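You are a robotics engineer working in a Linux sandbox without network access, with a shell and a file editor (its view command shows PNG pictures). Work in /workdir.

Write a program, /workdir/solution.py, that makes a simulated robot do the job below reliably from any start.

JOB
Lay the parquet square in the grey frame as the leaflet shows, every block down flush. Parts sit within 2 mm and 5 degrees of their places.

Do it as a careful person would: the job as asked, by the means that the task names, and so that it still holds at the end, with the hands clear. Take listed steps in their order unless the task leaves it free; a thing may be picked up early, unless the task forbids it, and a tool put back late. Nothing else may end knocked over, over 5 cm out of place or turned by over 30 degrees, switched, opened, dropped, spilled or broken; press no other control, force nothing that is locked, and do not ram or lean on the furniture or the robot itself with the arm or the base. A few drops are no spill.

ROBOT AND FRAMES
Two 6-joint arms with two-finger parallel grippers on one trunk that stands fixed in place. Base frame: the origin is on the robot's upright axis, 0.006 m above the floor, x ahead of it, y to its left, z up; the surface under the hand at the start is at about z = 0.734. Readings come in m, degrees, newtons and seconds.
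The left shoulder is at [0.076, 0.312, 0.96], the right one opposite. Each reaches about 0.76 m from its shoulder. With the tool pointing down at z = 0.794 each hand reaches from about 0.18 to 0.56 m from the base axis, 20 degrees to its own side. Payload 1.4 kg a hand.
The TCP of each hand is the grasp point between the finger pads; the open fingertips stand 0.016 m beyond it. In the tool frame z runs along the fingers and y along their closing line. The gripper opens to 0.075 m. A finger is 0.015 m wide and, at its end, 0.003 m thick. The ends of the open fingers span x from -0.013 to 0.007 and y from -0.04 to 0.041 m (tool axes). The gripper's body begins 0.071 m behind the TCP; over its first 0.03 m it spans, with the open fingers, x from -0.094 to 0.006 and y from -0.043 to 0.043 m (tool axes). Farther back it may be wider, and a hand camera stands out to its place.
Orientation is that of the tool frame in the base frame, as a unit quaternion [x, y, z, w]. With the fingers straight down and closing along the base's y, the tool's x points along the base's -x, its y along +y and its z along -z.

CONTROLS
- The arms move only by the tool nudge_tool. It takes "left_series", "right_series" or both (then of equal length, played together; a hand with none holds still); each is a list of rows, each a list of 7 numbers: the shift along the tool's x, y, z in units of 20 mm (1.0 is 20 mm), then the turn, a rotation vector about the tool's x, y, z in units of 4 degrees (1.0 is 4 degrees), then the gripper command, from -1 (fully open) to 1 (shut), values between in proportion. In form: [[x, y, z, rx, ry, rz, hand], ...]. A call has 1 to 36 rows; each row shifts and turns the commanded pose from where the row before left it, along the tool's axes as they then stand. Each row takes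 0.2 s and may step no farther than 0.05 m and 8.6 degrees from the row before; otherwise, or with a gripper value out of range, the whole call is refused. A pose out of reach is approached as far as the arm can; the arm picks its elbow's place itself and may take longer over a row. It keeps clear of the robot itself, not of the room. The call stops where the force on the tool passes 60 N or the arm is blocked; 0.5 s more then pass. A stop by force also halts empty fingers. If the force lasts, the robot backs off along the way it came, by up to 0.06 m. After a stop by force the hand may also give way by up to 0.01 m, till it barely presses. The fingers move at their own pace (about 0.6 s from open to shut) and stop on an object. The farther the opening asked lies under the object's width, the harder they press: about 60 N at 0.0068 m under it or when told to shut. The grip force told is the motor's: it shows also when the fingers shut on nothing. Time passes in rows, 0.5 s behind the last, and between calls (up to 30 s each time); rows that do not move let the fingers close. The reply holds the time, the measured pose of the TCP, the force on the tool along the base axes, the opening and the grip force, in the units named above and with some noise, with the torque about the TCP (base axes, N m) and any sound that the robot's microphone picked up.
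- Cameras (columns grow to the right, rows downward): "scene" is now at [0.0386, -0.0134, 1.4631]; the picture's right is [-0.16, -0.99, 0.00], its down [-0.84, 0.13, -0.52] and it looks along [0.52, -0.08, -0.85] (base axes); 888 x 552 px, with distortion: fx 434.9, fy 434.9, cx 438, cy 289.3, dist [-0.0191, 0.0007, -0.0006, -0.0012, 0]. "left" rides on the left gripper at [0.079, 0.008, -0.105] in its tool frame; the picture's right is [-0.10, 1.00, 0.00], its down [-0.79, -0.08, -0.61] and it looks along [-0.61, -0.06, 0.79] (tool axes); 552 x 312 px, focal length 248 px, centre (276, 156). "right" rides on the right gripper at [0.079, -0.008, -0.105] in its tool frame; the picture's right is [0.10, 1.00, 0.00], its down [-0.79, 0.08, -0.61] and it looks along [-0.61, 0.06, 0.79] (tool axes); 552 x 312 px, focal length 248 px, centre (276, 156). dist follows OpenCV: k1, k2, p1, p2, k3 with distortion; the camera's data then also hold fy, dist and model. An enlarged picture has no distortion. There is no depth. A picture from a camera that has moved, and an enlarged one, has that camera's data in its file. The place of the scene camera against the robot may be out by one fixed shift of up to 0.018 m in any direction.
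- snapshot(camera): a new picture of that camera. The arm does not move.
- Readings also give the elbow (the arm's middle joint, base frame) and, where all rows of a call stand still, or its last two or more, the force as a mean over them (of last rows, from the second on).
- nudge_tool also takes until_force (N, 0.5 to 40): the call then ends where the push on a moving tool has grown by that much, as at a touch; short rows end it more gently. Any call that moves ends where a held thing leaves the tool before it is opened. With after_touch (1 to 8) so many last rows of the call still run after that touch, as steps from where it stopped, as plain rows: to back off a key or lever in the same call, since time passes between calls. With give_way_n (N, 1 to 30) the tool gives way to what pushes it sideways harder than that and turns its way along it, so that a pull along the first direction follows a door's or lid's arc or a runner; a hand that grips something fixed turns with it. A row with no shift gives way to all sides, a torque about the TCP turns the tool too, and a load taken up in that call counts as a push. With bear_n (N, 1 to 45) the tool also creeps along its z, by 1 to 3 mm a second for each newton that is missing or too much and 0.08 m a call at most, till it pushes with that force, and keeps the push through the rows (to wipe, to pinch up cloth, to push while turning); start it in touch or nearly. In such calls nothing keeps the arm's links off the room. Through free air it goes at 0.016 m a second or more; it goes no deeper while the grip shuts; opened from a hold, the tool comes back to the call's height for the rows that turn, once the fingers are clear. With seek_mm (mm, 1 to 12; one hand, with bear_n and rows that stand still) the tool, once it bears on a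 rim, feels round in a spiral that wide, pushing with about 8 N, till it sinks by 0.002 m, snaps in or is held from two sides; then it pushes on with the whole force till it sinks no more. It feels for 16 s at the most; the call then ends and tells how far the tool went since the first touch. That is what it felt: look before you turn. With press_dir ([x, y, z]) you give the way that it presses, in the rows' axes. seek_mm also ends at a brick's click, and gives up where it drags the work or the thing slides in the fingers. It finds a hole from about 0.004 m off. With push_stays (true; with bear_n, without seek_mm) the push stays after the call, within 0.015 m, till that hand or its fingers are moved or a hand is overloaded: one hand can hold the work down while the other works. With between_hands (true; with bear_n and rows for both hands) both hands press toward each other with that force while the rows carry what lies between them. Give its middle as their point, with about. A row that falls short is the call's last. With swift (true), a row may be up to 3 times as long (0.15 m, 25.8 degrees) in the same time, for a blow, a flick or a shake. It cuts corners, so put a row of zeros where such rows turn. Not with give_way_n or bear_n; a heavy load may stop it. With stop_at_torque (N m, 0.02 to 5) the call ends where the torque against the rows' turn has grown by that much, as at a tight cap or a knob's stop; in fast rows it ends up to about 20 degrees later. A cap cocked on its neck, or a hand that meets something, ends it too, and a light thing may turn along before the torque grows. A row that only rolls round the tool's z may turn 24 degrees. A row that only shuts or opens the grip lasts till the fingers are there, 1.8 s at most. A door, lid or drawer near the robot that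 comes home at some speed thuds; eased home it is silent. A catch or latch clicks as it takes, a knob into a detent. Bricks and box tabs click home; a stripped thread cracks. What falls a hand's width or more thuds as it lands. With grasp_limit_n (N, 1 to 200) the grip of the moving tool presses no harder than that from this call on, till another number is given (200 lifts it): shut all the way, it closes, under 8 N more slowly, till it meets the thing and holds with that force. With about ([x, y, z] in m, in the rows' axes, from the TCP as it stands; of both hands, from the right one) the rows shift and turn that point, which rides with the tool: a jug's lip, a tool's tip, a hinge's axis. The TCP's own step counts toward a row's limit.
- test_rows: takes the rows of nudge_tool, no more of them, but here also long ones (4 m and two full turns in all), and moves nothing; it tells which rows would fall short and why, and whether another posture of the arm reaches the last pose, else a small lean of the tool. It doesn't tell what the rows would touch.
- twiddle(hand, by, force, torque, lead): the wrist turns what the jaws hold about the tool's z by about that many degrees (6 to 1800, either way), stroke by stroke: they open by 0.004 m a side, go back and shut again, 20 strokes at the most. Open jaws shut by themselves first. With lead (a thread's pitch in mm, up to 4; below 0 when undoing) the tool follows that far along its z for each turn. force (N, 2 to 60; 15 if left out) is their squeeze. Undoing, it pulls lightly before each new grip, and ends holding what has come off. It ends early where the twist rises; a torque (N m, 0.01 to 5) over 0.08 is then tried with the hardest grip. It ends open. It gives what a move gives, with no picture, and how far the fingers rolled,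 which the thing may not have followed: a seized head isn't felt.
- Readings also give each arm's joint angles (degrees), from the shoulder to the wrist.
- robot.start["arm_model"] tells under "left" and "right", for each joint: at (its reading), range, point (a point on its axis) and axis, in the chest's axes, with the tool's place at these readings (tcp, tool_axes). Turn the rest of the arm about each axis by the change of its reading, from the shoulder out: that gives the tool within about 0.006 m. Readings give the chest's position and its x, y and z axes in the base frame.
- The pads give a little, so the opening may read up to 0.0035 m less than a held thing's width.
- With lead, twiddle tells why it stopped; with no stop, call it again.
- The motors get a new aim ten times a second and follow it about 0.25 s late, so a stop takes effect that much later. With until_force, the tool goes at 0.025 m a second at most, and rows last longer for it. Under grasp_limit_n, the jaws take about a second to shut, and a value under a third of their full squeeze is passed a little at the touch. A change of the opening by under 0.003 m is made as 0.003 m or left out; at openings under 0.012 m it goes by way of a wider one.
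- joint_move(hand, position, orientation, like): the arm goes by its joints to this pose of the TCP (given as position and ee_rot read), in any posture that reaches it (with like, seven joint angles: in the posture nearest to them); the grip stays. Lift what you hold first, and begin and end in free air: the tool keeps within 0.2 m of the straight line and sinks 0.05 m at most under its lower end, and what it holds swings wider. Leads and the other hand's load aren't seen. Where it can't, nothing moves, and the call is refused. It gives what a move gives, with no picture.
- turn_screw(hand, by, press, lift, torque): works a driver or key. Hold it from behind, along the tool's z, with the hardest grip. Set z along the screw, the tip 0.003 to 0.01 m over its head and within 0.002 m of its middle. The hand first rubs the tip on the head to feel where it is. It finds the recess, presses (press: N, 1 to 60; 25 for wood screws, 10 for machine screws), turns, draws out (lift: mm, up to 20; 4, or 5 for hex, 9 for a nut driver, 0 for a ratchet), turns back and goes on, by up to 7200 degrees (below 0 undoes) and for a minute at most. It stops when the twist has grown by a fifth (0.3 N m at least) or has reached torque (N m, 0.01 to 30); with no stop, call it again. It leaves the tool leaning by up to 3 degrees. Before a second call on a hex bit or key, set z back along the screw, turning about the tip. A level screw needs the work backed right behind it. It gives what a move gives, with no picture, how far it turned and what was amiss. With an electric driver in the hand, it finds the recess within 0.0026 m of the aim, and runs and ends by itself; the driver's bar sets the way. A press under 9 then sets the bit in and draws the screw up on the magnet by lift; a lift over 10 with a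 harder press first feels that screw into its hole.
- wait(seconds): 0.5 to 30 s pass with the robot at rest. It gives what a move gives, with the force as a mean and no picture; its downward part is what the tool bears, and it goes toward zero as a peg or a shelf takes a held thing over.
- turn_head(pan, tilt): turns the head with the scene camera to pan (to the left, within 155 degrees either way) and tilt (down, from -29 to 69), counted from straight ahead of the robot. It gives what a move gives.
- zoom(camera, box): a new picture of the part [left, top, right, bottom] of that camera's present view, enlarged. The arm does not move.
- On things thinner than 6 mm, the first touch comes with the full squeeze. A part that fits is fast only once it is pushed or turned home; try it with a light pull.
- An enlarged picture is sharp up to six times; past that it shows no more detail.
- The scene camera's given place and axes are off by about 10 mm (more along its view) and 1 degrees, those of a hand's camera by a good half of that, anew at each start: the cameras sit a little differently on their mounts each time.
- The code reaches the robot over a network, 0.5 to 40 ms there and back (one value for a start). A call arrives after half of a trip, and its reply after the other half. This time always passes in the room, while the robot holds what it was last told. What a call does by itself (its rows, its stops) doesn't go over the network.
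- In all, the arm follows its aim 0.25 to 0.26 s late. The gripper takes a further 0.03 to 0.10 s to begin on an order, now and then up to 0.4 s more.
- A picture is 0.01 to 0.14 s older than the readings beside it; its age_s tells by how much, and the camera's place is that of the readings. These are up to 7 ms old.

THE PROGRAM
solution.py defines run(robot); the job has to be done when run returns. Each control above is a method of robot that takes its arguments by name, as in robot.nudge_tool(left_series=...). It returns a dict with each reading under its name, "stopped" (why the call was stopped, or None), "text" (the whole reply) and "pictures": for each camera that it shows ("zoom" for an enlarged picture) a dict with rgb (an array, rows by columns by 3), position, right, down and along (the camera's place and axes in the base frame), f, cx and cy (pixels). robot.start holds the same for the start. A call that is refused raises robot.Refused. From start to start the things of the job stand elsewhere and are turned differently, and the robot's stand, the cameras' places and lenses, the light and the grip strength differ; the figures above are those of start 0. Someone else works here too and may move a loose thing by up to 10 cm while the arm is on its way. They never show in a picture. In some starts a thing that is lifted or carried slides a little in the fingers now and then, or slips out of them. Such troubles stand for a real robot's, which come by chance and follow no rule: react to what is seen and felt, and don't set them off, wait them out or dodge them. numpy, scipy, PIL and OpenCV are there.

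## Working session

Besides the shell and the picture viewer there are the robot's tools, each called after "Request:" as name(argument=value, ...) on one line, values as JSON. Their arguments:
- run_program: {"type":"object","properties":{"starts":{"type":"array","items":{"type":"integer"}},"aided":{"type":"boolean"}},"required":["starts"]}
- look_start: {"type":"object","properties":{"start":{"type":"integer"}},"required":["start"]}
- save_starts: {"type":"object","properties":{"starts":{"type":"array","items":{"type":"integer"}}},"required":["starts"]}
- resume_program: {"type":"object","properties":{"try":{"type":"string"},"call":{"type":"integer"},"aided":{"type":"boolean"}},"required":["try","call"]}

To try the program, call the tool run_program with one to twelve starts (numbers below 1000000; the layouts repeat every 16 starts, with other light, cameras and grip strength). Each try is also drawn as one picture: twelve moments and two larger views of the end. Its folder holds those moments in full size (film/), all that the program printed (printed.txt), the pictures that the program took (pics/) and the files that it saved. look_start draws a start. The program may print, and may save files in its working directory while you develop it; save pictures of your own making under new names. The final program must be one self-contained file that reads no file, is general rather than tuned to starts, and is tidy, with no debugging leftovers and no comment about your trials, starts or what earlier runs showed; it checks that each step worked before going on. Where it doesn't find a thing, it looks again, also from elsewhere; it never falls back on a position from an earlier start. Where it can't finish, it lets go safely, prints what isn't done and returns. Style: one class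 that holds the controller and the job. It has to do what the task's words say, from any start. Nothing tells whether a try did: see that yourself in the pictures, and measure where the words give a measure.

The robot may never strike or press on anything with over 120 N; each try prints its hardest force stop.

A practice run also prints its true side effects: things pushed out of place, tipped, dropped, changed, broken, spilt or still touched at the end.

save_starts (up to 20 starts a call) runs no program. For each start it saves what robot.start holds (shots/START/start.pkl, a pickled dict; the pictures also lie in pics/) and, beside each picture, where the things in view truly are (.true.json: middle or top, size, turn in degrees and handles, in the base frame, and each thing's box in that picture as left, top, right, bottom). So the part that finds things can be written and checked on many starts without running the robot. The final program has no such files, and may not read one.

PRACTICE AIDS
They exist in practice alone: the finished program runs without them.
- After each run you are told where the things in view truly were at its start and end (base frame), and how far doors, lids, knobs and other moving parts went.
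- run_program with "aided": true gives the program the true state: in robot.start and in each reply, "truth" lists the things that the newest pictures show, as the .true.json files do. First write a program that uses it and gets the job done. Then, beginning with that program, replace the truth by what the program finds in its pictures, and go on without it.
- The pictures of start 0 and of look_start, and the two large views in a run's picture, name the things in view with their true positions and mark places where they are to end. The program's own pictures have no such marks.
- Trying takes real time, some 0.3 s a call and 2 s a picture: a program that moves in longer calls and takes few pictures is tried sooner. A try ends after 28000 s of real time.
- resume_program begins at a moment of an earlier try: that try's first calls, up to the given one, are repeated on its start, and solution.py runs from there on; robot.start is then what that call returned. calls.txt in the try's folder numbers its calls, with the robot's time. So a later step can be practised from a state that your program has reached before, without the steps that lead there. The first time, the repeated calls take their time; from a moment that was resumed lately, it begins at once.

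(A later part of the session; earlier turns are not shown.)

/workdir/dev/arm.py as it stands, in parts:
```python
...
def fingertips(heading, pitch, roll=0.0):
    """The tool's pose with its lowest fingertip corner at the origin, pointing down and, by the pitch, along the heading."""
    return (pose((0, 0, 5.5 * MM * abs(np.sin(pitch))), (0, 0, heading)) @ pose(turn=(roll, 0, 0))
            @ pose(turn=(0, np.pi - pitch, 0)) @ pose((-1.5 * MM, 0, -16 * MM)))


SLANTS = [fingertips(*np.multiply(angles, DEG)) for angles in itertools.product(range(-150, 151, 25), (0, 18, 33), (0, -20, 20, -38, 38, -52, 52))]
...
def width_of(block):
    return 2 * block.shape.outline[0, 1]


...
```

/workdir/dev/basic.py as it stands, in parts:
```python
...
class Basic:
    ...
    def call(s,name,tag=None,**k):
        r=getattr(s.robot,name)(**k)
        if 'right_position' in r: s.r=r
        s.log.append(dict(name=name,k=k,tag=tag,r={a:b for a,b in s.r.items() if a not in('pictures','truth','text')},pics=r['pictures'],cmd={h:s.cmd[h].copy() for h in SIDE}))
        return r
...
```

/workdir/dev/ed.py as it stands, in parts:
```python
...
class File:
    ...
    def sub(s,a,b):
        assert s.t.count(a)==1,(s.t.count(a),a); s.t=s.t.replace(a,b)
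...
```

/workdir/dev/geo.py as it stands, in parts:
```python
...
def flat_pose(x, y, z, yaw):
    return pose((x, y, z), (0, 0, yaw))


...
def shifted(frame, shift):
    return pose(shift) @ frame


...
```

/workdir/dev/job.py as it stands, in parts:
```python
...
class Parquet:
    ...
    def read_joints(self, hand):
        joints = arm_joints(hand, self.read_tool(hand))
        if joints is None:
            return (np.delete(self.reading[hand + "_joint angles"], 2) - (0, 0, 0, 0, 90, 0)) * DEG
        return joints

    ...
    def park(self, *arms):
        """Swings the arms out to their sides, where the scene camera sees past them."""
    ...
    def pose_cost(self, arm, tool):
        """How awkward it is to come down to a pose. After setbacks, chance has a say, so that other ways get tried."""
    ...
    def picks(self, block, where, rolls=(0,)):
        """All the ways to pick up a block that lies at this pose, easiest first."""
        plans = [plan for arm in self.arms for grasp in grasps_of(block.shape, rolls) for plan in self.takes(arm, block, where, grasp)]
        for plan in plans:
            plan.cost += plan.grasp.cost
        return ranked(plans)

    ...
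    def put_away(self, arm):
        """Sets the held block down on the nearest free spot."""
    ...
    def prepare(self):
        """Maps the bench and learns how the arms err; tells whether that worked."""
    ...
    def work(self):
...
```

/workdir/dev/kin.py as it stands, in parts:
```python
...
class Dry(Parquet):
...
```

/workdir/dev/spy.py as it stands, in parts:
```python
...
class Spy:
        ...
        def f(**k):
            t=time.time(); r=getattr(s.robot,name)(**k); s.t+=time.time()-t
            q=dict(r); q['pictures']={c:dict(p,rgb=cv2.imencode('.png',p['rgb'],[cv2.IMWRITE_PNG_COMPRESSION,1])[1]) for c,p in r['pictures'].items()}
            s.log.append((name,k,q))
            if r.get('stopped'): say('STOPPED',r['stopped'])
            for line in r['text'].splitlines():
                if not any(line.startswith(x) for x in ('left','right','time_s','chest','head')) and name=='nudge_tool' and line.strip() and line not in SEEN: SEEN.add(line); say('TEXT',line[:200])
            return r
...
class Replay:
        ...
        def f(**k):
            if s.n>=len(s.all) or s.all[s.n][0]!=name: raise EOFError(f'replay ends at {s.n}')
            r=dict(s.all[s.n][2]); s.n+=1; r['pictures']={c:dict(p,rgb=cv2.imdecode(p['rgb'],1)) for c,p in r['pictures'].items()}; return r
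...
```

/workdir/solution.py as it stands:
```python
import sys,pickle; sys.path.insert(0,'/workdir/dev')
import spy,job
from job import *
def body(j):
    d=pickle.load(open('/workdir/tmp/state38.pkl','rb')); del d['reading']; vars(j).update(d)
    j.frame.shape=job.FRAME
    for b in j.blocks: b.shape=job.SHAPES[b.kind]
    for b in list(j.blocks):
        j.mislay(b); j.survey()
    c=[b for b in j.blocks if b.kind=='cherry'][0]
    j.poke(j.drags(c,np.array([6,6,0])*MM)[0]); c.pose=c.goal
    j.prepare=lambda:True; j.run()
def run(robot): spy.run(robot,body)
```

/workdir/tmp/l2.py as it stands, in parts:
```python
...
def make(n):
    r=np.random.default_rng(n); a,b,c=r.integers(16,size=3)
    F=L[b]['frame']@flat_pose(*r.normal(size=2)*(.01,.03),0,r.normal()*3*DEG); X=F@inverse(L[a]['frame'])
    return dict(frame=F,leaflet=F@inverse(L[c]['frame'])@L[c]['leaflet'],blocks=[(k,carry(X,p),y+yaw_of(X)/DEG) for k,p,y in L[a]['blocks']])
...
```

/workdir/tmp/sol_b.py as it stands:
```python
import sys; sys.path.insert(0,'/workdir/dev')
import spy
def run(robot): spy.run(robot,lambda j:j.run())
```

```bash
cd /workdir; sed -n 441,885p dev/job.py
```

```text
    def calibrate(self, arm):
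        """Lets the hand look at the things on the bench from several postures."""
        middle = np.clip(self.frame.pose[1, 3], 0.3 * SIDE[arm.hand] - 0.25, 0.3 * SIDE[arm.hand] + 0.25)
        good = 0
        for x, y, heading, pitch in ((0.33, 0, 0, 0), (0.35, 0.15, -60, -10), (0.35, -0.15, 60, 10), (0.4, 0, 0, -25)) * 2:
            tool = pose((x, middle + y, self.bench + (0.1 if good else 0.18))) @ fingertips(heading * DEG, pitch * DEG)
            if strain(arm, tool) < np.inf and self.travel(arm, tool):
                if arm.camera is None:
                    self.find_fingers(arm)
                good += arm.camera is not None and self.look(arm).placed
            if good == 3:
                break
        return good > 1

    def check_hold(self, arm, spread):
        """Looks how the block sits in the fingers."""
        block = arm.block
        views = [self.look(arm)]
        block.pose = self.tool(arm) @ arm.hold
        self.refresh(block, views + self.close_up(block, 0.03), spread, SLIP * (2, 1, 2.5, 1.5, 3, 1.5), best=0.5)
        arm.hold = inverse(self.tool(arm)) @ block.pose
        return not block.doubted

    # Planning.

    def slots(self, kind):
        return [self.frame.pose @ flat_pose(0, 0, THICK, side * np.pi / 2) @ pose((*np.multiply(PATTERN[kind], PITCH), 0))
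                for side in range(COUNTS[kind])]

    def laid(self, *left_out):
        return [block for block in self.lying(*left_out) if block.goal is not None]

    def loose(self):
        return [block for block in self.lying() if block.goal is None]

    def outlines(self, blocks):
        """The outlines of these blocks and of the frame's rails, seen from above."""
        return [footprint(body) for body in [Record(shape=rail, pose=self.frame.pose) for rail in FRAME.rails] + blocks]

    def pose_cost(self, arm, tool):
        """How awkward it is to come down to a pose. After setbacks, chance has a say, so that other ways get tried."""
        tools = tool, shifted(tool, UP * 0.045)
        if any(strain(arm, each) == np.inf for each in tools):
            return np.inf
        room = min(wall_room(arm, each, gripper_balls(each, 0.06), self.leaflet) for each in tools)
        if room < 0.017:
            return np.inf
        cost = max(strain(arm, each) for each in tools) + max(0.038 - room, 0) / (6 * MM)
        return cost + min(self.setbacks, 4) * self.random.random()

    def room(self, tool, gap, bodies):
        balls = gripper_balls(tool, gap)
        near = [body for body in bodies if norm(body.pose[:3, 3] - tool[:3, 3]) < 0.35]
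        return min(clearance(balls, near), 3 * (lowest(balls) - self.bench))

    def take(self, arm, block, where, grasp):
        """The plan to have the fingers round a block that lies at this pose, with the best opening for it."""
        tool = where @ grasp.tool
        plan = Record(arm=arm, block=block, pose=where, grasp=grasp, cost=self.pose_cost(arm, tool))
        if plan.cost < np.inf:
            others = [self.frame] + self.lying(block)
            room, plan.gap = max((min(play, self.room(tool, width_of(block) + 2 * play, others)), width_of(block) + 2 * play)
                                 for play in (2 * MM, 4 * MM, 7 * MM))
            plan.cost += 6 * MM / room - 0.85 if room > MM else np.inf
        return plan

    def takes(self, arm, block, where, grasp):
        return [self.take(arm, block, where @ turn, grasp) for turn in symmetries(block.kind)]

    def picks(self, block, where, rolls=(0,)):
        """All the ways to pick up a block that lies at this pose, easiest first."""
        plans = [plan for arm in self.arms for grasp in grasps_of(block.shape, rolls) for plan in self.takes(arm, block, where, grasp)]
        for plan in plans:
            plan.cost += plan.grasp.cost
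        return ranked(plans)

    def lays(self, kind, slot):
        """The ways to put a block into a slot, easiest first; one that is out of reach is set down short of it."""
        block = Record(shape=SHAPES[kind])
        others = [footprint(other) for other in self.laid()]
        shorts = [0] + list(itertools.takewhile(
            lambda short: all(apart(footprint(placed(block, slot @ pose((0, -short - 0.02, 0)))), other) > -2 * MM for other in others),
            np.arange(0.012, 0.13, 0.012)))
        above = slot @ pose(UP * (3 * MM if kind == "oak" else GRIP_DEPTH + 3 * MM))
        plans = []
        for arm, grasp in itertools.product(self.arms, grasps_of(block.shape)):
            cost, short = min((self.pose_cost(arm, slot @ pose((0, -short, 0)) @ grasp.tool) + (short and 2.5 + short * 15), short) for short in shorts)
            if cost < np.inf and self.room(above @ pose((0, -short, 0)) @ grasp.tool, width_of(block) + 0.01, self.laid()) > MM:
                plans.append(Record(arm=arm, grasp=grasp, slot=slot, short=short, cost=1.5 * (cost + grasp.cost)))
        return ranked(plans)

    def best_pair(self, block, where, lays, least=np.inf):
        """The easiest way to pick up a block from this pose and lay it with the same grasp."""
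        best = Record(cost=least, pick=None)
        for lay in itertools.takewhile(lambda lay: lay.cost < best.cost, lays):
            for pick in self.takes(lay.arm, block, where, lay.grasp):
                if pick.cost + lay.cost < best.cost:
                    best = Record(cost=pick.cost + lay.cost, pick=pick, lay=lay)
        return best

    def on_ground(self, points):
        """Whether points lie in or just beside the area that the things took up at first."""
        return beyond(points, self.ground).max(axis=-1) < 0.02

    def free_spots(self, block, in_frame):
        """Poses of all sorts at which a block would lie clear of everything else."""
        spots = self.random.uniform((*self.ground.min(axis=0), -np.pi), (*self.ground.max(axis=0), np.pi), (150000, 3))
        outlines = spots[:, None, :2] + block.shape.outline @ Rotation.from_rotvec(-spots * UP).as_matrix()[:, :2, :2]
        free = np.flatnonzero(self.on_ground(outlines).all(axis=1))
        for other in self.outlines(self.lying(block) + [self.leaflet] + ([] if in_frame else [self.frame])):
            free = free[apart(outlines[free], other) > 0.01]
        unlike = np.unique(np.floor(spots[free] / (0.04, 0.04, 15 * DEG)), axis=0, return_index=True)[1]
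        return [self.level(flat_pose(x, y, 0, yaw)) for x, y, yaw in self.random.permutation(spots[free[unlike]])[:600]]

    def best_relay(self, block, lays):
        """The easiest way to set a block down where it can be taken for one of these lays, or without any, out of the way."""
        picks = varied(self.picks(block, block.pose, np.linspace(-1, 1, 5) * 0.008 / width_of(block)))
        lays = varied(lays)
        best = Record(cost=np.inf, pick=None)
        for spot in self.free_spots(block, bool(lays)) if picks else []:
            onward = self.best_pair(block, spot, lays, best.cost).cost if lays else 20 * norm(spot[:2, 3] - self.frame.pose[:2, 3] + (0.1, 0))
            for pick in itertools.takewhile(lambda pick: pick.cost + onward < best.cost, picks):
                put = self.take(pick.arm, block, spot, Record(tool=inverse(pinched(inverse(pick.grasp.tool)))))
                if pick.cost + put.cost + onward < best.cost:
                    best = Record(cost=pick.cost + put.cost + onward, pick=pick, put=put)
        return best

    def pokes(self, block, point, way, stroke, lead=5 * MM):
        """The ways to bear on a point of a block with the shut fingertips and move it by a stroke, easiest first."""
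        others = [self.frame] + self.lying(block)
        plans = []
        for arm, slant in itertools.product(self.arms, SLANTS):
            tool = shifted(slant, carry(block.pose, point))
            if strain(arm, tool) < np.inf:
                back = next((back for back in np.arange(30) * MM if clearance(gripper_balls(shifted(tool, -way * back), 0), [block]) > 0), 0.03)
                start, end = shifted(tool, -way * (back + lead)), shifted(tool, stroke - way * back)
                cost = max(self.pose_cost(arm, start), self.pose_cost(arm, shifted(end, way * BEARING))) + 200 * back + 3 * (1 + tool[2, 2])
                if cost < np.inf:
                    room = min(self.room(between(start, end, share), 0, others) for share in np.linspace(0, 1, 5))
                    plans.append(Record(arm=arm, block=block, start=start, way=way, lead=lead, stroke=stroke,
                                        cost=cost + 6 * MM / room if room > MM else np.inf))
        return ranked(plans)

    def pushes(self, block, axis, stroke):
        """The ways to move a block by a stroke, pushing it along one of its own axes, easiest first."""
        half = np.array([block.shape.outline[[0, 3], 0].mean(), width_of(block) / 2, 0])
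        for (depth, lead), aside in itertools.product(((GRIP_DEPTH, 5 * MM), (5 * MM, 2 * MM)), (0, -0.5, 0.5)):
            plans = self.pokes(block, half * (aside * (axis == 0) - axis) - UP * depth, block.pose[:3, :3] @ axis, stroke, lead)
            if plans:
                return plans
        return []

    def drags(self, block, stroke):
        """The ways to move a block by a stroke, bearing on its top, easiest first."""
        spare = block.shape.outline[3, 0] - 0.015
        for along in (0, -0.5, 0.5, -1, 1):
            plans = self.pokes(block, (along * spare, 0, 0), -UP, stroke)
            if plans:
                return plans
        return []

    def centrings(self, block):
        """The ways to draw the cherry square out of a corner of its hole, if it lies in one: that is 2 mm from its place."""
        self.park(*self.arms)
        for view in self.close_up(block, 0.04):
            miss = cherry_miss(view, block.goal)
            if np.abs(miss @ block.goal[:3, :2]).min() > 0.8 * MM:
                return self.drags(block, -miss)
        return []

    def best_shove(self, block):
        """The easiest way to slide a block that is out of reach or hemmed in to where it can be picked up, or else nearer there."""
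        others = self.outlines(self.lying(block) + [self.leaflet])
        plans = []
        for axis, distance in itertools.product(np.r_[np.eye(3)[:2], -np.eye(3)[:2]], (0.025, 0.05, 0.09, 0.13)):
            stroke = block.pose[:3, :3] @ axis * distance
            goal = shifted(block.pose, stroke)
            nearer = remoteness(goal) < remoteness(block.pose) - 0.5 * distance
            blocked = any(apart(swept(block, goal), other) < min(apart(footprint(block), other), 0) - MM for other in others)
            if blocked or not (nearer or self.on_ground(goal[:2, 3])):
                continue
            picks = self.picks(block, goal)
            if picks or nearer:
                for plan in self.pushes(block, axis, stroke)[:1] + self.drags(block, stroke)[:1]:
                    plan.cost += (picks[0].cost if picks else 15 + 100 * remoteness(goal)) + 20 * distance
                    plans.append(plan)
        return next(iter(ranked(plans)), None)

    def entry(self, block, target, play):
        """The pose near a target at which a block has most nearly this play all round, with its neighbours as they lie."""
        others = [other for other in self.outlines(self.laid()) if apart(footprint(placed(block, target)), other) < 6 * MM]
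        length = block.shape.outline[0, 0]

        def at(step):
            return target @ flat_pose(step[0] * MM, step[1] * MM, 0, step[2] * MM / length)

        def cost(step):
            spare = np.array([apart(footprint(placed(block, at(step))), other) - play for other in others]) / MM
            return np.sum((step - 0.5 * np.array(BUTTS[block.kind])) ** 2) + 4 * np.sum(np.minimum(spare, 0) ** 2)

        return at(optimize.minimize(cost, np.zeros(3), method="Powell", tol=0.01).x)

    # Handling blocks.

    def pick(self, plan):
        arm, block = plan.arm, plan.block
        block.pose, arm.gap = plan.pose, FULL_GAP
        if not self.travel(arm, shifted(block.pose @ plan.grasp.tool, UP * 0.022)):
            return False
        if not self.refresh(block, [self.look(arm)], spread_of(2, 0.3, 0.1, 1.5)):
            self.mislay(block)
            return False
        tool, arm.gap = block.pose @ plan.grasp.tool, plan.gap
        if not self.descend(arm, shifted(tool, UP * MM), onward=[-UP * MM]):
            return False
        if difference(self.tool(arm), tool)[2] > (4 + min(self.setbacks, 3)) * MM:
            return False
        if not self.grip(arm, 0) or abs(self.read_gap(arm) + MM - width_of(block)) > 3 * MM:
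            block.doubted = True
            self.grip(arm, plan.gap)
            return False
        arm.block, arm.hold, block.goal = block, pinched(inverse(self.tool(arm)) @ block.pose), None
        return True

    def release(self, arm, where, gap):
        """Eases the fingers so that they still guide the block as it settles, then opens them and rises."""
        block, arm.block = arm.block, None
        self.unsettle(block, where)
        self.grip(arm, width_of(block) + MM)
        return self.grip(arm, gap) and self.glide(arm, [shifted(self.planned_tool(arm), UP * 0.02)])

    def put(self, plan):
        """Sets the held block down on a free spot."""
        arm = plan.arm
        if not self.travel(arm, shifted(plan.pose, UP * DESCENT) @ inverse(arm.hold)):
            return False
        self.check_hold(arm, SLIP)
        above = shifted(plan.pose, UP * 0.012) @ inverse(arm.hold)
        return self.descend(arm, above, onward=[-UP * 0.012]) and self.release(arm, plan.pose, plan.gap)

    def lay(self, plan):
        """Lowers the held block between its neighbours as far as the fingers allow, and lets it slide home.

        While it catches on their edges, it is tried again with more play, a firmer push and some feeling about.
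        """
        arm, block = plan.arm, plan.arm.block
        target = plan.slot @ pose((0, -plan.short, 0))
        if not (self.travel(arm, shifted(target, UP * (THICK + 8 * MM)) @ inverse(arm.hold)) and self.check_hold(arm, SLIP)):
            return False
        for play, push, radius in np.multiply(ATTEMPTS, MM):
            entry = self.entry(block, target, play)
            if not (self.descend(arm, shifted(entry, UP * (THICK + 5 * MM)) @ inverse(arm.hold)) and self.check_hold(arm, 0.7 * SLIP)):
                return False
            seated = entry @ inverse(arm.hold)
            spare = lowest(gripper_balls(seated, width_of(block))) - self.frame.pose[2, 3] - rim_of(block) - 2.5 * MM
            depth = np.clip(THICK - 3 * MM + spare, MM, THICK - 4 * MM) + push
            onward = [entry[:3, :2] @ step * radius - UP * depth for step in (FEEL if radius else FEEL[:1])]
            if not (self.descend(arm, shifted(seated, UP * (THICK - 3 * MM)), onward=onward) and self.check_hold(arm, spread_of(1, 2, 2, 0.5))):
                return False
            if offsets(block, entry)[:, 2].max() < min(rim_of(block) - 2.5 * MM, max(THICK - 4.2 * MM, MM - spare)):
                block.goal, block.mends = plan.slot, 0
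                return self.release(arm, entry, width_of(block) + 0.012)
        for other in self.laid():
            other.mends = 0
        return False

    def put_away(self, arm):
        """Sets the held block down on the nearest free spot."""
        block = arm.block
        for _ in range(3):
            grasp = Record(tool=inverse(arm.hold))
            plans = [self.take(arm, block, spot, grasp) for spot in self.free_spots(block, False)]
            for plan in plans:
                plan.cost += 10 * norm(difference(plan.pose, self.tool(arm))[:3])
            for plan in ranked(plans)[:1]:
                self.put(plan)
            if not arm.block:
                return
        tool = self.tool(arm)
        room = min(clearance(self.balls(arm, tool), [self.frame] + self.lying()), lowest(self.balls(arm, tool)) - self.bench)
        self.glide(arm, [shifted(tool, -UP * room)])
        if arm.block:
            self.release(arm, self.tool(arm) @ arm.hold, width_of(block) + 0.012)

    def reach_for(self, plan):
        """Brings the shut fingertips to where a push or a drag starts, if the block is still there."""
        arm, block = plan.arm, plan.block
        arm.gap = FULL_GAP
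        if not (self.travel(arm, shifted(plan.start, UP * 0.022)) and self.look(arm).placed):
            return False
        if block.doubted:
            self.mislay(block)
            return False
        arm.gap, block.doubted = 0, True
        return self.descend(arm, shifted(plan.start, UP * MM), onward=[-UP * MM])

    def poke(self, plan):
        """Bears on a block and moves it. The joints are soft, so the hand aims past where the block is to end."""
        if not self.reach_for(plan):
            return False
        self.unsettle(plan.block, self.level(shifted(plan.block.pose, plan.stroke)))
        bearing = plan.way * (plan.lead + BEARING)
        end = bearing + plan.stroke + BEARING * np.cross(plan.way, np.cross(unit(plan.stroke), plan.way))
        return self.glide(plan.arm, [shifted(plan.start, shift) for shift in (bearing, end, end, plan.stroke)], 5 * MM)

    def centre(self, plan):
        """Bears on the cherry square and draws it toward its goal in small steps, looking after each."""
        arm = plan.arm
        step = -UP * (plan.lead + 5 * MM)
        if not self.reach_for(plan):
            return False
        for _ in range(25):
            if not self.glide(arm, [shifted(self.planned_tool(arm), step)]):
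                return False
            miss = cherry_miss(self.look(arm), plan.block.goal)
            if -miss @ unit(plan.stroke) < 0.6 * MM:
                break
            step = -unit(miss) * 0.7 * MM
        return self.glide(arm, [shifted(self.planned_tool(arm), UP * 0.03)], 0.03)

    # The job.

    def tally(self, worked):
        self.setbacks = max(self.setbacks - 0.5, 0) if worked else self.setbacks + 1

    def mend(self, block):
        """Pushes or presses a laid block home, or gives it up to be laid anew; tells whether there was anything to do."""
        miss = offsets(block, block.goal)
        inward = (-miss * BUTTS[block.kind]).max(axis=0)
        plans, move = [], self.poke
        if miss[:, 2].max() < PROUD and inward.max() > (MM if self.loose() else 2 * MM):
            axis = np.eye(3)[inward.argmax()] * BUTTS[block.kind]
            aside = np.clip(np.multiply(BUTTS[block.kind], MM) - miss.mean(axis=0), -0.1 * inward.max(), 0.1 * inward.max())
            stroke = block.goal[:3, :2] @ np.where(axis, axis * inward.max(), aside)[:2]
            plans = self.pushes(block, axis, stroke) or inward.max() > 2 * MM and self.drags(block, stroke)
        elif PROUD < miss[:, 2].max() < rim_of(block) - 2.5 * MM and norm(miss[:, :2]).max() < 4 * MM:
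            high = block.shape.corners[:4][miss[:, 2] >= miss[:, 2].mean()].mean(axis=0)
            plans = self.pokes(block, 0.4 * high, -UP, -UP * miss[:, 2].mean())
        elif block.kind == "cherry" and is_seated(block):
            plans, move = self.centrings(block), self.centre
        if plans and block.mends < (3 if is_seated(block) else 5):
            block.mends += 1
            self.tally(move(plans[0]))
        elif is_seated(block):
            return False
        else:
            block.goal = None
        return True

    def relay(self, block, lays):
        """Brings a block to a better place; tells whether it found a way."""
        plan = self.best_relay(block, lays)
        if plan.pick:
            self.tally(self.pick(plan.pick) and self.put(plan.put))
            return True
        plan = self.best_shove(block)
        if plan:
            self.tally(self.poke(plan))
        return bool(plan)

    def fill(self, kind, slots):
        """Works toward filling the slot that is hardest to reach; tells whether it found a way."""
        lays = sorted(filter(None, (self.lays(kind, slot) for slot in slots)), key=lambda lays: -lays[0].cost)
        blocks = [block for block in self.loose() if block.kind == kind]
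        if not lays or not blocks:
            return False
        pairs = [[self.best_pair(block, block.pose, ways) for block in blocks] for ways in lays]
        costs = np.array([[min(pair.cost, 40 - k) for pair in row] for k, row in enumerate(pairs)])
        chosen = optimize.linear_sum_assignment(costs[:len(blocks)])[1][0]
        pair = pairs[0][chosen]
        if not pair.pick:
            return any(self.relay(block, lays[0]) for block in blocks[chosen:] + blocks[:chosen])
        needed = swept(placed(blocks[chosen], pair.lay.slot), pair.lay.slot @ pose((0, -pair.lay.short - 0.015, 0)))
        for other in self.loose():
            if other is not blocks[chosen] and apart(footprint(other), needed) < 0.012:
                return self.relay(other, [])
        self.tally(self.pick(pair.pick) and self.lay(pair.lay))
        return True

    def advance(self):
        """Takes the next step; tells whether there was one."""
        for arm in self.arms:
            if arm.block:
                self.put_away(arm)
        if any(block.doubted for block in self.blocks + self.strays):
            self.survey()
        for kind in PATTERN:
            if any(self.mend(block) for block in self.laid() if block.kind == kind):
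                return True
            slots = [slot for slot in self.slots(kind) if not any(np.allclose(block.goal, slot) for block in self.laid())]
            if slots:
                return self.fill(kind, slots)
        return False

    def prepare(self):
        """Maps the bench and learns how the arms err; tells whether that worked."""
        self.park(*self.arms)
        if not self.find_workplace():
            return False
        self.survey()
        self.ground = hull(np.concatenate([footprint(body) for body in [self.frame] + self.blocks]))
        if not all(self.calibrate(arm) for arm in self.arms):
            return False
        self.sweep()
        return True

    def work(self):
        idle = 0
        for _ in range(MOST_STEPS):
            idle = 0 if self.advance() else idle + 1
            if idle and not self.unfinished():
                self.check_flush()
                if not self.unfinished():
                    return
            elif idle > 3:
                return
            elif idle:
                self.tally(False)
                for block in self.loose():
                    if self.in_frame(block.pose):
                        self.mislay(block)
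                self.survey(*self.blocks, *self.strays)
                self.sweep()

    def unfinished(self):
        counts = {kind: COUNTS[kind] - sum(block.kind == kind and is_seated(block) for block in self.laid()) for kind in PATTERN}
        return {kind: count for kind, count in counts.items() if count}

    def run(self):
        try:
            if self.prepare():
                self.work()
            for arm in self.arms:
                if arm.block:
                    self.put_away(arm)
            self.park(*self.arms)
        except self.robot.Refused as refusal:
            print("The robot refused:", refusal)
        left = ", ".join(f"{count} {kind}" for kind, count in self.unfinished().items())
        print(f"Not done; still to be laid: {left}." if left else "The parquet square is laid.")


def run(robot):
    Parquet(robot).run()
```

```bash
cd /workdir; cp -r dev bak8; cat tmp/l2.py; cat tmp/l3.py; tail -3 tmp/l2a.txt tmp/l2b.txt | cut -c1-200
```

```text
import sys,pickle; sys.path.insert(0,'dev')
from kin import *
L=layouts()
def make(n):
    r=np.random.default_rng(n); a,b,c=r.integers(16,size=3)
    F=L[b]['frame']@flat_pose(*r.normal(size=2)*(.01,.03),0,r.normal()*3*DEG); X=F@inverse(L[a]['frame'])
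    return dict(frame=F,leaflet=F@inverse(L[c]['frame'])@L[c]['leaflet'],blocks=[(k,carry(X,p),y+yaw_of(X)/DEG) for k,p,y in L[a]['blocks']])
if __name__=='__main__':
  for n in eval(sys.argv[1]):
    l=make(n); t=time.time(); j=Dry(l,n+1); ok=j.prepare(); j.work(); u=j.unfinished()
    if u or not ok or len(j.out)>24 or len(sys.argv)>2:
        print(n,ok,u,'frame',(l['frame'][:2,3]/MM).round(),'%.0f'%(yaw_of(l['frame'])/DEG),len(j.out),' '.join(j.out[-5:]),[(b.kind[0],*(b.pose[:2,3]/MM).round().astype(int).tolist(),round(yaw_of(b.pose)/DEG)) for b in j.loose() if b.kind==next(iter(u),0)],flush=True)
    else: print(n,'ok',len(j.out),flush=True)
import sys; sys.path.insert(0,'tmp')
from l2 import *
for n in eval(sys.argv[1]):
    l=make(n); j=Dry(l,n+1); j.prepare()
    while len(j.out)<25 and j.advance(): pass
    u=j.unfinished(); b=[b for b in j.loose() if b.kind==next(iter(u))][0]; print(n,' '.join(j.out[-12:]),(b.pose[:3,3]/MM).round(),'leaflet',(footprint(j.leaflet)/MM).round().tolist())
    print('offsets',(j.arms[0].errors[0]/DEG).round(1))
    others = j.outlines(j.lying(b) + [j.leaflet])
    for axis, distance in itertools.product(np.r_[np.eye(3)[:2], -np.eye(3)[:2]], (0.025, 0.05, 0.09, 0.13)):
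        stroke = b.pose[:3, :3] @ axis * distance; goal = shifted(b.pose, stroke)
        r=[all(apart(swept(b, goal), other) > -MM for other in others), j.on_ground(goal[:2, 3]),len(j.picks(b, goal)),len(j.pushes(b, axis, stroke)),len(j.drags(b, stroke))]
        if r[2] or r[3] or r[4]: print((stroke/MM).round(),*r)
    if n==3:
      for a in j.arms[:1]:
        for x in np.arange(.68,.8,.01): print('%.2f:%d'%(x,sum(j.pose_cost(a,shifted(s,(x,.25,j.bench+THICK+5*MM)))<np.inf for s in SLANTS)),end=' ')tail: option used in invalid context -- 3
```

```bash
cd /workdir; cat > tmp/l5.py <<'E'
import sys; sys.path.insert(0,'tmp')
from l2 import *
import job
NEW=[fingertips(*np.multiply(angles, DEG)) for angles in itertools.product(range(-150, 151, 25), (0, 18, 33,-18,-33), (0, -20, 20, -38, 38, -52, 52))]
l=make(124); j=Dry(l,125); j.prepare()
print((j.arms[0].errors[0]/DEG).round(1),(j.arms[1].errors[0]/DEG).round(1), j.bench)
print('ground',(j.ground/MM).round().tolist())
for y in (-.3,-.144,0,.15,.3):
  for S in (SLANTS,NEW):
    print(y,' '.join('%.2f:%d'%(x,sum(j.pose_cost(a,shifted(s,(x,y,j.bench+THICK)))<np.inf for s in S for a in j.arms)) for x in np.arange(.14,.27,.015)))
for kind in ('cherry','maple'):
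  b=[b for b in j.blocks if b.kind==kind][0]; keep=j.blocks; j.blocks=[b]; fp=j.frame.pose; j.frame.pose=shifted(fp,(.5,0,0))
  for y in (-.3,-.144,0,.15,.3):
    for yaw in (0,16,45,90):
      print(kind,y,yaw,' '.join('%.2f:%d'%(x,len(j.picks(b,flat_pose(x,y,j.bench+THICK,yaw*DEG),np.linspace(-1, 1, 5) * 0.008 / width_of(b)))) for x in np.arange(.14,.27,.015)))
  j.blocks=keep; j.frame.pose=fp
E
python3 tmp/l5.py; python3 tmp/l3.py 124,
```

```text
[-0.8 -1.7 -1.1 -1.  -2.8 -2. ] [-2.1 -3.9 -3.  -2.7  0.6 -0.6] 0.7451986981005561
ground [[543.0, -45.0], [529.0, 93.0], [521.0, 168.0], [456.0, 413.0], [419.0, 403.0], [232.0, 198.0], [225.0, 181.0], [175.0, 6.0], [170.0, -413.0], [188.0, -516.0], [320.0, -583.0], [543.0, -625.0]]
-0.3 0.14:0 0.16:0 0.17:0 0.19:0 0.20:0 0.22:0 0.23:15 0.25:31 0.26:36
-0.3 0.14:0 0.16:0 0.17:0 0.19:0 0.20:0 0.22:1 0.23:43 0.25:74 0.26:84
-0.144 0.14:0 0.16:0 0.17:0 0.19:0 0.20:3 0.22:10 0.23:19 0.25:40 0.26:49
-0.144 0.14:0 0.16:0 0.17:0 0.19:1 0.20:5 0.22:19 0.23:49 0.25:85 0.26:104
0 0.14:0 0.16:0 0.17:0 0.19:0 0.20:3 0.22:17 0.23:25 0.25:44 0.26:53
0 0.14:0 0.16:0 0.17:0 0.19:0 0.20:12 0.22:42 0.23:68 0.25:84 0.26:105
0.15 0.14:0 0.16:0 0.17:0 0.19:0 0.20:1 0.22:26 0.23:38 0.25:48 0.26:54
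0.15 0.14:0 0.16:0 0.17:0 0.19:0 0.20:9 0.22:62 0.23:86 0.25:103 0.26:120
0.3 0.14:0 0.16:0 0.17:0 0.19:0 0.20:4 0.22:31 0.23:46 0.25:46 0.26:56
0.3 0.14:0 0.16:0 0.17:0 0.19:0 0.20:12 0.22:70 0.23:93 0.25:101 0.26:128
cherry -0.3 0 0.14:0 0.16:0 0.17:0 0.19:0 0.20:0 0.22:0 0.23:10 0.25:24 0.26:78
cherry -0.3 16 0.14:0 0.16:0 0.17:0 0.19:0 0.20:0 0.22:0 0.23:6 0.25:30 0.26:50
cherry -0.3 45 0.14:0 0.16:0 0.17:0 0.19:0 0.20:0 0.22:0 0.23:10 0.25:26 0.26:36
cherry -0.3 90 0.14:0 0.16:0 0.17:0 0.19:0 0.20:0 0.22:0 0.23:10 0.25:24 0.26:78
cherry -0.144 0 0.14:0 0.16:0 0.17:0 0.19:0 0.20:0 0.22:8 0.23:24 0.25:34 0.26:90
cherry -0.144 16 0.14:0 0.16:0 0.17:0 0.19:0 0.20:0 0.22:4 0.23:18 0.25:46 0.26:86
cherry -0.144 45 0.14:0 0.16:0 0.17:0 0.19:0 0.20:2 0.22:10 0.23:24 0.25:52 0.26:84
cherry -0.144 90 0.14:0 0.16:0 0.17:0 0.19:0 0.20:0 0.22:8 0.23:24 0.25:34 0.26:90
cherry 0 0 0.14:0 0.16:0 0.17:0 0.19:0 0.20:0 0.22:14 0.23:44 0.25:66 0.26:106
cherry 0 16 0.14:0 0.16:0 0.17:0 0.19:0 0.20:2 0.22:16 0.23:34 0.25:56 0.26:88
cherry 0 45 0.14:0 0.16:0 0.17:0 0.19:0 0.20:0 0.22:8 0.23:22 0.25:52 0.26:74
cherry 0 90 0.14:0 0.16:0 0.17:0 0.19:0 0.20:0 0.22:14 0.23:44 0.25:66 0.26:106
cherry 0.15 0 0.14:0 0.16:0 0.17:0 0.19:0 0.20:0 0.22:10 0.23:30 0.25:88 0.26:114
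cherry 0.15 16 0.14:0 0.16:0 0.17:0 0.19:0 0.20:0 0.22:14 0.23:30 0.25:56 0.26:80
cherry 0.15 45 0.14:0 0.16:0 0.17:0 0.19:0 0.20:0 0.22:10 0.23:28 0.25:52 0.26:76
cherry 0.15 90 0.14:0 0.16:0 0.17:0 0.19:0 0.20:0 0.22:10 0.23:30 0.25:88 0.26:114
cherry 0.3 0 0.14:0 0.16:0 0.17:0 0.19:0 0.20:0 0.22:10 0.23:32 0.25:100 0.26:126
cherry 0.3 16 0.14:0 0.16:0 0.17:0 0.19:0 0.20:0 0.22:4 0.23:28 0.25:52 0.26:84
cherry 0.3 45 0.14:0 0.16:0 0.17:0 0.19:0 0.20:0 0.22:8 0.23:18 0.25:34 0.26:44
cherry 0.3 90 0.14:0 0.16:0 0.17:0 0.19:0 0.20:0 0.22:10 0.23:32 0.25:100 0.26:126
maple -0.3 0 0.14:0 0.16:0 0.17:0 0.19:0 0.20:8 0.22:10 0.23:30 0.25:40 0.26:56
maple -0.3 16 0.14:0 0.16:0 0.17:0 0.19:0 0.20:4 0.22:8 0.23:20 0.25:36 0.26:52
maple -0.3 45 0.14:0 0.16:0 0.17:0 0.19:0 0.20:0 0.22:6 0.23:18 0.25:38 0.26:50
maple -0.3 90 0.14:0 0.16:0 0.17:0 0.19:0 0.20:0 0.22:2 0.23:2 0.25:48 0.26:176
maple -0.144 0 0.14:0 0.16:0 0.17:0 0.19:2 0.20:0 0.22:14 0.23:26 0.25:38 0.26:58
maple -0.144 16 0.14:0 0.16:0 0.17:0 0.19:0 0.20:8 0.22:26 0.23:50 0.25:86 0.26:112
maple -0.144 45 0.14:0 0.16:0 0.17:0 0.19:2 0.20:12 0.22:32 0.23:72 0.25:128 0.26:180
maple -0.144 90 0.14:0 0.16:0 0.17:0 0.19:0 0.20:0 0.22:20 0.23:38 0.25:72 0.26:198
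maple 0 0 0.14:0 0.16:0 0.17:0 0.19:10 0.20:8 0.22:36 0.23:54 0.25:72 0.26:98
maple 0 16 0.14:0 0.16:0 0.17:0 0.19:4 0.20:16 0.22:26 0.23:54 0.25:76 0.26:100
maple 0 45 0.14:0 0.16:0 0.17:0 0.19:0 0.20:6 0.22:22 0.23:48 0.25:92 0.26:142
maple 0 90 0.14:0 0.16:0 0.17:0 0.19:0 0.20:0 0.22:12 0.23:66 0.25:128 0.26:206
maple 0.15 0 0.14:0 0.16:0 0.17:0 0.19:6 0.20:10 0.22:30 0.23:40 0.25:60 0.26:70
maple 0.15 16 0.14:0 0.16:0 0.17:0 0.19:2 0.20:8 0.22:20 0.23:36 0.25:52 0.26:68
maple 0.15 45 0.14:0 0.16:0 0.17:0 0.19:0 0.20:4 0.22:16 0.23:38 0.25:66 0.26:106
maple 0.15 90 0.14:0 0.16:0 0.17:0 0.19:0 0.20:0 0.22:0 0.23:60 0.25:202 0.26:284
maple 0.3 0 0.14:0 0.16:0 0.17:0 0.19:0 0.20:10 0.22:24 0.23:30 0.25:60 0.26:70
maple 0.3 16 0.14:0 0.16:0 0.17:0 0.19:2 0.20:8 0.22:16 0.23:32 0.25:48 0.26:64
maple 0.3 45 0.14:0 0.16:0 0.17:0 0.19:0 0.20:4 0.22:12 0.23:28 0.25:46 0.26:70
maple 0.3 90 0.14:0 0.16:0 0.17:0 0.19:0 0.20:0 0.22:0 0.23:64 0.25:234 0.26:310
124 Or0>0 Or0>0 Wl0>1 Wl0>1 Wr0>0 Wl0>put0 Wr0>0 Ml0>2 Ml2>2 Mr0>0 Ml4>put0 Mr0>0 [ 212. -144.  764.] leaflet [[822.0, 87.0], [683.0, 115.0], [680.0, 116.0], [597.0, -296.0], [736.0, -324.0], [739.0, -325.0]]
offsets [-0.8 -1.7 -1.1 -1.  -2.8 -2. ]
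[-7. 24.  0.] True [ True] 0 3 5
[-14.  48.   0.] True [ True] 0 1 1
[-25.  86.   0.] True [ True] 0 1 0
[-24.  -7.   0.] True [ True] 0 3 0
[  7. -24.   0.] True [ True] 0 2 5
[ 14. -48.   0.] False [ True] 0 1 2
[ 25. -86.   0.] False [ True] 0 1 1
[24.  7.  0.] False [ True] 0 0 6
```

```bash
cd /workdir/dev && cat ed.py && python3 - <<'E'
from ed import File
with File('arm') as f:
    f.sub('''SLANTS = [fingertips(*np.multiply(angles, DEG)) for angles in itertools.product(range(-150, 151, 25), (0, 18, 33), (0, -20, 20, -38, 38, -52, 52))]''',
'''SLANTS = [fingertips(*np.multiply(angles, DEG))
          for angles in itertools.product(range(-150, 151, 25), (0, 18, 33, -25), (0, -20, 20, -38, 38, -52, 52))]''')
with File('job') as f:
    f.sub("(0.025, 0.05, 0.09, 0.13))","(0.013, 0.025, 0.05, 0.09, 0.13))")
    f.sub('''        """Takes the next step; tells whether there was one."""
        for arm in self.arms:
            if arm.block:
                self.put_away(arm)
''','''        """Takes the next step; tells whether there was one."""
        self.empty_hands()
''')
    f.sub('''    def reach_for(self, plan):''','''    def empty_hands(self):
        for arm in self.arms:
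            if arm.block:
                self.put_away(arm)

    def reach_for(self, plan):''')
    f.sub('''        try:
            if self.prepare():
                self.work()
            for arm in self.arms:
                if arm.block:
                    self.put_away(arm)
            self.park(*self.arms)
        except self.robot.Refused as refusal:
            print("The robot refused:", refusal)
''','''        if self.attempt(self.prepare):
            self.attempt(self.work)
        self.attempt(self.withdraw)
''')
    f.sub('''    def run(self):
''','''    def withdraw(self):
        self.empty_hands()
        self.park(*self.arms)

    def attempt(self, stage):
        """Runs a stage of the job, which ends early if the robot refuses a call."""
        try:
            return stage()
        except self.robot.Refused as refusal:
            print("The robot refused:", refusal)
            for arm in self.arms:
                self.take_up(arm)
            return False

    def run(self):
''')
    f.sub('''        arm.plan = arm.aim = self.read_joints(arm.hand)
        arm.way = np.zeros(6)

    def lost_block''','''        self.take_up(arm)

    def take_up(self, arm):
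        arm.plan = arm.aim = self.read_joints(arm.hand)
        arm.way = np.zeros(6)

    def lost_block''')
E
cd /workdir; cat dev/spy.py | head -130
```

```text
"""Helpers for scripted edits."""
class File:
    def __init__(s,n): s.p=f'/workdir/dev/{n}.py'; s.t=open(s.p).read()
    def __enter__(s): return s
    def __exit__(s,e,*a):
        if e is None: open(s.p,'w').write(s.t)
    def sub(s,a,b):
        assert s.t.count(a)==1,(s.t.count(a),a); s.t=s.t.replace(a,b)
    def cut(s,a,b,new):
        assert s.t.count(a)==1,(s.t.count(a),a); i=s.t.index(a); j=s.t.index(b,i+1) if b else len(s.t); s.t=s.t[:i]+new+s.t[j:]
"""Development wrapper: logs robot calls, method calls and fits; can replay a log."""
import pickle,time,traceback,os,sys
import job,vis
from dbg import *
class Spy:
    def __init__(s,robot):
        s.robot=robot; s.start=robot.start if 'scene' in robot.start['pictures'] else dict(robot.start,pictures=robot.snapshot(camera='scene')['pictures']); s.Refused=robot.Refused; s.log=[]; s.t=0
    def __getattr__(s,name):
        def f(**k):
            t=time.time(); r=getattr(s.robot,name)(**k); s.t+=time.time()-t
            q=dict(r); q['pictures']={c:dict(p,rgb=cv2.imencode('.png',p['rgb'],[cv2.IMWRITE_PNG_COMPRESSION,1])[1]) for c,p in r['pictures'].items()}
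            s.log.append((name,k,q))
            if r.get('stopped'): say('STOPPED',r['stopped'])
            for line in r['text'].splitlines():
                if not any(line.startswith(x) for x in ('left','right','time_s','chest','head')) and name=='nudge_tool' and line.strip() and line not in SEEN: SEEN.add(line); say('TEXT',line[:200])
            return r
        return f
SEEN=set()
class Replay:
    class Refused(Exception): pass
        D=pickle.load(open(path+'/log.pkl','rb')); s.start=D['start']; s.all=D['log']; s.n=0
    def __getattr__(s,name):
        def f(**k):
            if s.n>=len(s.all) or s.all[s.n][0]!=name: raise EOFError(f'replay ends at {s.n}')
            r=dict(s.all[s.n][2]); s.n+=1; r['pictures']={c:dict(p,rgb=cv2.imdecode(p['rgb'],1)) for c,p in r['pictures'].items()}; return r
        return f
S=Record(depth=0,out=None,spy=None,job=None,fits=[],sups=[],keep=False)
def say(*a):
    print(f'{len(S.spy.log):4d} '+'  '*S.depth+' '.join(fmt(x) for x in a),file=S.out,flush=True)
def rel(T):
    F=S.job.frame; T=inverse(F.pose)@T if F else T
    return '<%.1f %.1f %.1f y%.1f t%.1f>'%(*T[:3,3]/MM,yaw_of(T)/DEG,np.arccos(min(abs(T[2,2]),1))/DEG)
def fmt(x):
    if isinstance(x,np.ndarray): return rel(x) if x.shape==(4,4) else str(np.round(x,2)) if x.size<13 else f'arr{x.shape}'
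    if isinstance(x,(float,np.floating)): return '%.4g'%x
    if isinstance(x,Record):
        d=vars(x)
        if 'pitch' in d: return 'g'+str(np.r_[d['tool'][0,3]/MM,d['heading']/DEG,d['pitch']/DEG,np.arcsin(d['tool'][2,1])/DEG].round().astype(int).tolist()).replace(' ','')
        if 'hand' in d: return d['hand']
        if 'hidden' in d: return 'view'
        if 'kind' in d: return d['kind']+rel(d['pose'])
        if 'support' in d: return 'fit(%.2f)'%d['support']+(rel(d['pose']) if 'pose' in d else '')
        return '{'+' '.join(f'{k}={fmt(v)}' for k,v in d.items() if k not in('shape','tool','hold','depth','end'))+'}'
    if isinstance(x,(list,tuple)): return '['+' '.join(fmt(y) for y in x[:4])+(' ..]' if len(x)>4 else ']')
    return str(x)
def traced(cls,names,quiet=()):
    for n in names:
        if not hasattr(cls,n): continue
        def w(self,*a,_f=getattr(cls,n),_n=n,**k):
            say(_n,*[x for x in a if not isinstance(x,list)],*[f'{p}={fmt(q)}' for p,q in k.items()]); S.depth+=1
            try: r=_f(self,*a,**k)
            except Exception as e: say('!!',repr(e)); raise
            finally: S.depth-=1
            if r is False or isinstance(r,np.bool_) and not r or _n in quiet: say('->',_n,r)
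            return r
        setattr(cls,n,w)
def slot_error(j,b):
    E=[inverse(k)@b.pose@t for k in j.slots(b.kind) for t in job.symmetries(b.kind)]
    e=min((six(e) for e in E),key=norm)
    return 'slot'+str(e.round(1)) if norm(e[:2])<100 else ''
def note(j,what,views,block):
    S.fits.append(Record(n=len(S.spy.log),what=what,frame=j.frame.pose,index=[k for k,b in enumerate(j.blocks) if b is block],
        blocks=[Record(kind=b.kind,pose=b.pose,goal=b.goal,doubted=b.doubted,held=any(a.block is b for a in j.arms)) for b in j.blocks],
        views=[Record(n=v.n,pose=v.pose,hidden=cv2.imencode('.png',v.hidden)[1]) for v in views]))
def load(path):
    D=pickle.load(open(path+'/log.pkl','rb')); F=pickle.load(open(path+'/fits.pkl','rb'))
    def get(n,what=None,k=0):
        f=[f for f in F if f.n==n and what in(None,f.what)][k]; vs=[]
        for u in f.views:
            p=list(D['log'][u.n-1][2]['pictures'].values())[0]; v=vis.make_view(dict(p,rgb=cv2.imdecode(p['rgb'],1))); v.pose=u.pose; v.hidden=cv2.imdecode(u.hidden,0); v.n=u.n; vs.append(v)
        B=[Record(**vars(b),shape=SHAPES[b.kind]) for b in f.blocks]
        return Record(views=vs,frame=Record(shape=FRAME,pose=f.frame),blocks=B,block=B[f.index[0]] if f.index else None,after=getattr(f,'after',None))
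    return D,F,get
def hook():
    P=job.Parquet
    fit0=vis.fit
    def fit(*a,**k):
        r=fit0(*a,**k); S.last=r; S.sups.append(r.support)
        return r
    import find,arm
    mv=vis.make_view
    def make_view(p): v=mv(p); v.n=len(S.spy.log); return v
    job.make_view=make_view
    for m in (vis,find,arm,job): m.fit=fit
    look0=P.look
    def look(self,arm,*a,**k):
        T=self.tool(arm); v=look0(self,arm,*a,**k); note(self,'look',[v],None); say('look',arm.hand,'sup %.2f n%d'%(S.last.support,S.last.count),job.difference(self.tool(arm),T)/sp(1,1,1,1,1,1)); return v
    P.look=look
    ff=P.find_fingers
    def find_fingers(self,arm): r=ff(self,arm); say('fingers %.2f'%S.last.support,six(S.last.motion)); return r
    P.find_fingers=find_fingers
    rf=P.refresh
    def refresh(self,block,views,*a,**k):
        P0=block.pose; was=block.doubted; note(self,'refresh',views,block); n=len(S.sups); r=rf(self,block,views,*a,**k); S.fits[-1].after=block.pose; d=six(inverse(P0)@block.pose)
        what={'survey':'recheck','check_flush':'flush'}.get(sys._getframe(1).f_code.co_name,'refresh')
        if what=='flush': say(what,block.kind,r,'%.2f'%S.last.support,'proud %.1f'%(job.offsets(block,block.goal)[:,2].max()/MM))
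        elif what!='recheck' or not r or was or np.abs(d).max()>.7 or len(S.sups)>n+1: say(what,block.kind,r,'/'.join('%.2f'%x for x in S.sups[n:]),'n%d'%S.last.count,'moved',d.round(1),slot_error(self,block))
        return r
    P.refresh=refresh
    cm=job.cherry_miss
    def cherry_miss(v,g):
        r=cm(v,g)
        if v.f>1000: say('cherry',r@g[:3,:2]/MM)
        return r
    job.cherry_miss=cherry_miss
    d0=P.drive
    def drive(self,arm,path,*a,**k):
        r=d0(self,arm,path,*a,**k)
        if any(q is None for q in path): say('drive UNREACHABLE'); return r
        d=job.difference(self.tool(arm),job.true_tool(arm.hand,arm.errors,path[-1]))/sp(1,1,1,1,1,1)
        say('drive %d'%len(path),'miss',d.round(1),'F',np.array(self.reading[arm.hand+'_ft_force']).round(),'gap %.1f'%(self.read_gap(arm)/MM),'' if r else 'FAILED'); return r
    P.drive=drive
    traced(P,'find_workplace survey calibrate travel pick lay put put_away release poke centre relay add_block trace sweep check_flush'.split())
def run(robot,body,out='trace.txt'):
    S.spy=Spy(robot); S.out=open(out,'w'); S.moves=[]; hook(); t=time.time()
    try:
        S.job=job.Parquet(S.spy); body(S.job)
    except EOFError as e: print(e)
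    except Exception: print(traceback.format_exc()[-900:])
    finally:
        say('real %.0f s, robot %.0f s'%(time.time()-t,S.spy.t))
        say('final',' '.join(b.kind[0]+'(%.1f %.1f)'%tuple(job.offsets(b,b.goal).mean(0)[:2]/MM) for b in sorted(S.job.laid(),key=lambda b:b.kind)))
        for a in S.job.arms: say(a.hand,'offsets',a.errors[0]/DEG,'backlash',a.errors[4]/DEG,'base',a.errors[5]/sp(1,1,1,1,1,1))
        pickle.dump(S.fits,open(os.path.join(os.path.dirname(out),'fits.pkl'),'wb'))
        if not isinstance(robot,Replay): pickle.dump(dict(start=robot.start,log=S.spy.log,moves=S.moves),open('log.pkl','wb'))
```

```bash
cd /workdir; (for s in 2 3 4 5 6; do timeout 270 python3 dev/kin.py $s 2 8 9 10 14; done > tmp/k1.txt 2>&1 &) ; (timeout 100 python3 tmp/l2.py 124,131 v; for s in 7 8 9 10 11; do timeout 270 python3 dev/kin.py $s 2 8 9 10 14; done) > tmp/k2.txt 2>&1; sleep 5; cat tmp/k1.txt tmp/k2.txt | awk '{print $1,$2,$3,$4,$5,$6,$7, NF-7}' | cut -c1-120; grep -h poke[cm] tmp/k1.txt tmp/k2.txt | cut -c1-260
```

```text
2 13 {} 7s edge19 fast39 jump10 14
8 13 {} 9s edge11 fast35 jump7 15
9 13 {} 16s edge11 fast34 jump7 16
10 13 {} 26s edge19 fast34 jump8 16
14 13 {} 10s edge19 fast36 jump8 15
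2 13 {} 7s edge19 fast39 jump13 14
8 13 {} 8s edge4 fast35 jump8 15
9 13 {} 12s edge13 fast34 jump7 15
10 13 {} 8s edge19 fast34 jump8 14
14 13 {} 10s edge19 fast38 jump8 14
2 13 {} 7s edge19 fast39 jump12 14
8 13 {} 9s edge11 fast35 jump7 15
9 13 {} 18s edge13 fast34 jump7 17
10 13 {} 8s edge19 fast34 jump8 14
14 13 {} 10s edge19 fast36 jump8 14
2 13 {} 7s edge19 fast37 jump13 14
8 13 {} 8s edge4 fast35 jump7 15
9 13 {} 12s edge13 fast34 jump7 15
10 13 {} 12s edge19 fast34 jump8 15
14 13 {} 14s edge19 fast36 jump8 15
2 13 {} 8s edge6 fast39 jump8 15
8 13 {} 9s edge0 fast35 jump7 15
9 13 {} 16s edge13 fast34 jump7 16
10 13 {} 12s edge19 fast36 jump8 15
14 13 {} 10s edge19 fast35 jump8 15
124 True {} frame [ 402. -156.] 8
131 True {} frame [434. 47.] 21 7
2 13 {} 7s edge19 fast39 jump11 14
8 13 {} 7s edge19 fast35 jump7 14
9 13 {} 15s edge13 fast34 jump7 16
10 13 {} 11s edge19 fast34 jump8 15
14 13 {} 10s edge19 fast34 jump8 15
2 13 {} 7s edge19 fast39 jump18 14
8 13 {} 12s edge19 fast34 jump7 16
9 13 {} 12s edge13 fast34 jump7 15
10 13 {} 11s edge13 fast34 jump8 15
14 13 {} 11s edge19 fast34 jump8 15
2 13 {} 7s edge19 fast39 jump11 14
8 13 {} 8s edge5 fast35 jump8 15
9 13 {} 12s edge13 fast34 jump7 15
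10 13 {} 11s edge19 fast34 jump8 15
14 13 {} 10s edge19 fast35 jump8 15
2 13 {} 7s edge19 fast39 jump17 14
8 13 {} 8s edge4 fast35 jump8 15
9 13 {} 16s edge13 fast34 jump7 16
10 13 {} 11s edge19 fast34 jump8 15
14 13 {} 10s edge19 fast35 jump8 15
2 13 {} 8s edge19 fast39 jump8 15
8 13 {} 8s edge9 fast35 jump8 15
9 13 {} 14s edge13 fast34 jump7 16
10 13 {} 11s edge19 fast34 jump8 15
14 13 {} 9s edge19 fast35 jump8 15
10 13 {} 26s edge19 fast34 jump8 Or0>6s72 pokeo1/71 Or0>0 Or0>2 Or0>0 Wl0>1 Wl0>1 Wl0>0 Wl0>0 Ml0>0 Ml0>7 pokem6/50 Ml2>put0 Ml0>0 Ml3>1 Cl0>0
124 True {} frame [ 402. -156.] -6 17 Mr0>0 Ml4>put0 Mr0>0 pokec9/12 Cl4>3 []
131 True {} frame [434.  47.] 21 16 Ml0>0 pokem11/25 Ml5>put0 Ml0>0 Cl0>0 []
```

```bash
cd /workdir; cp tmp/sol_b.py solution.py; df -h /workdir | tail -1; du -sh runs
```

```text
/dev/vda        252G   12G   70G  15% /
9.4G	runs
```

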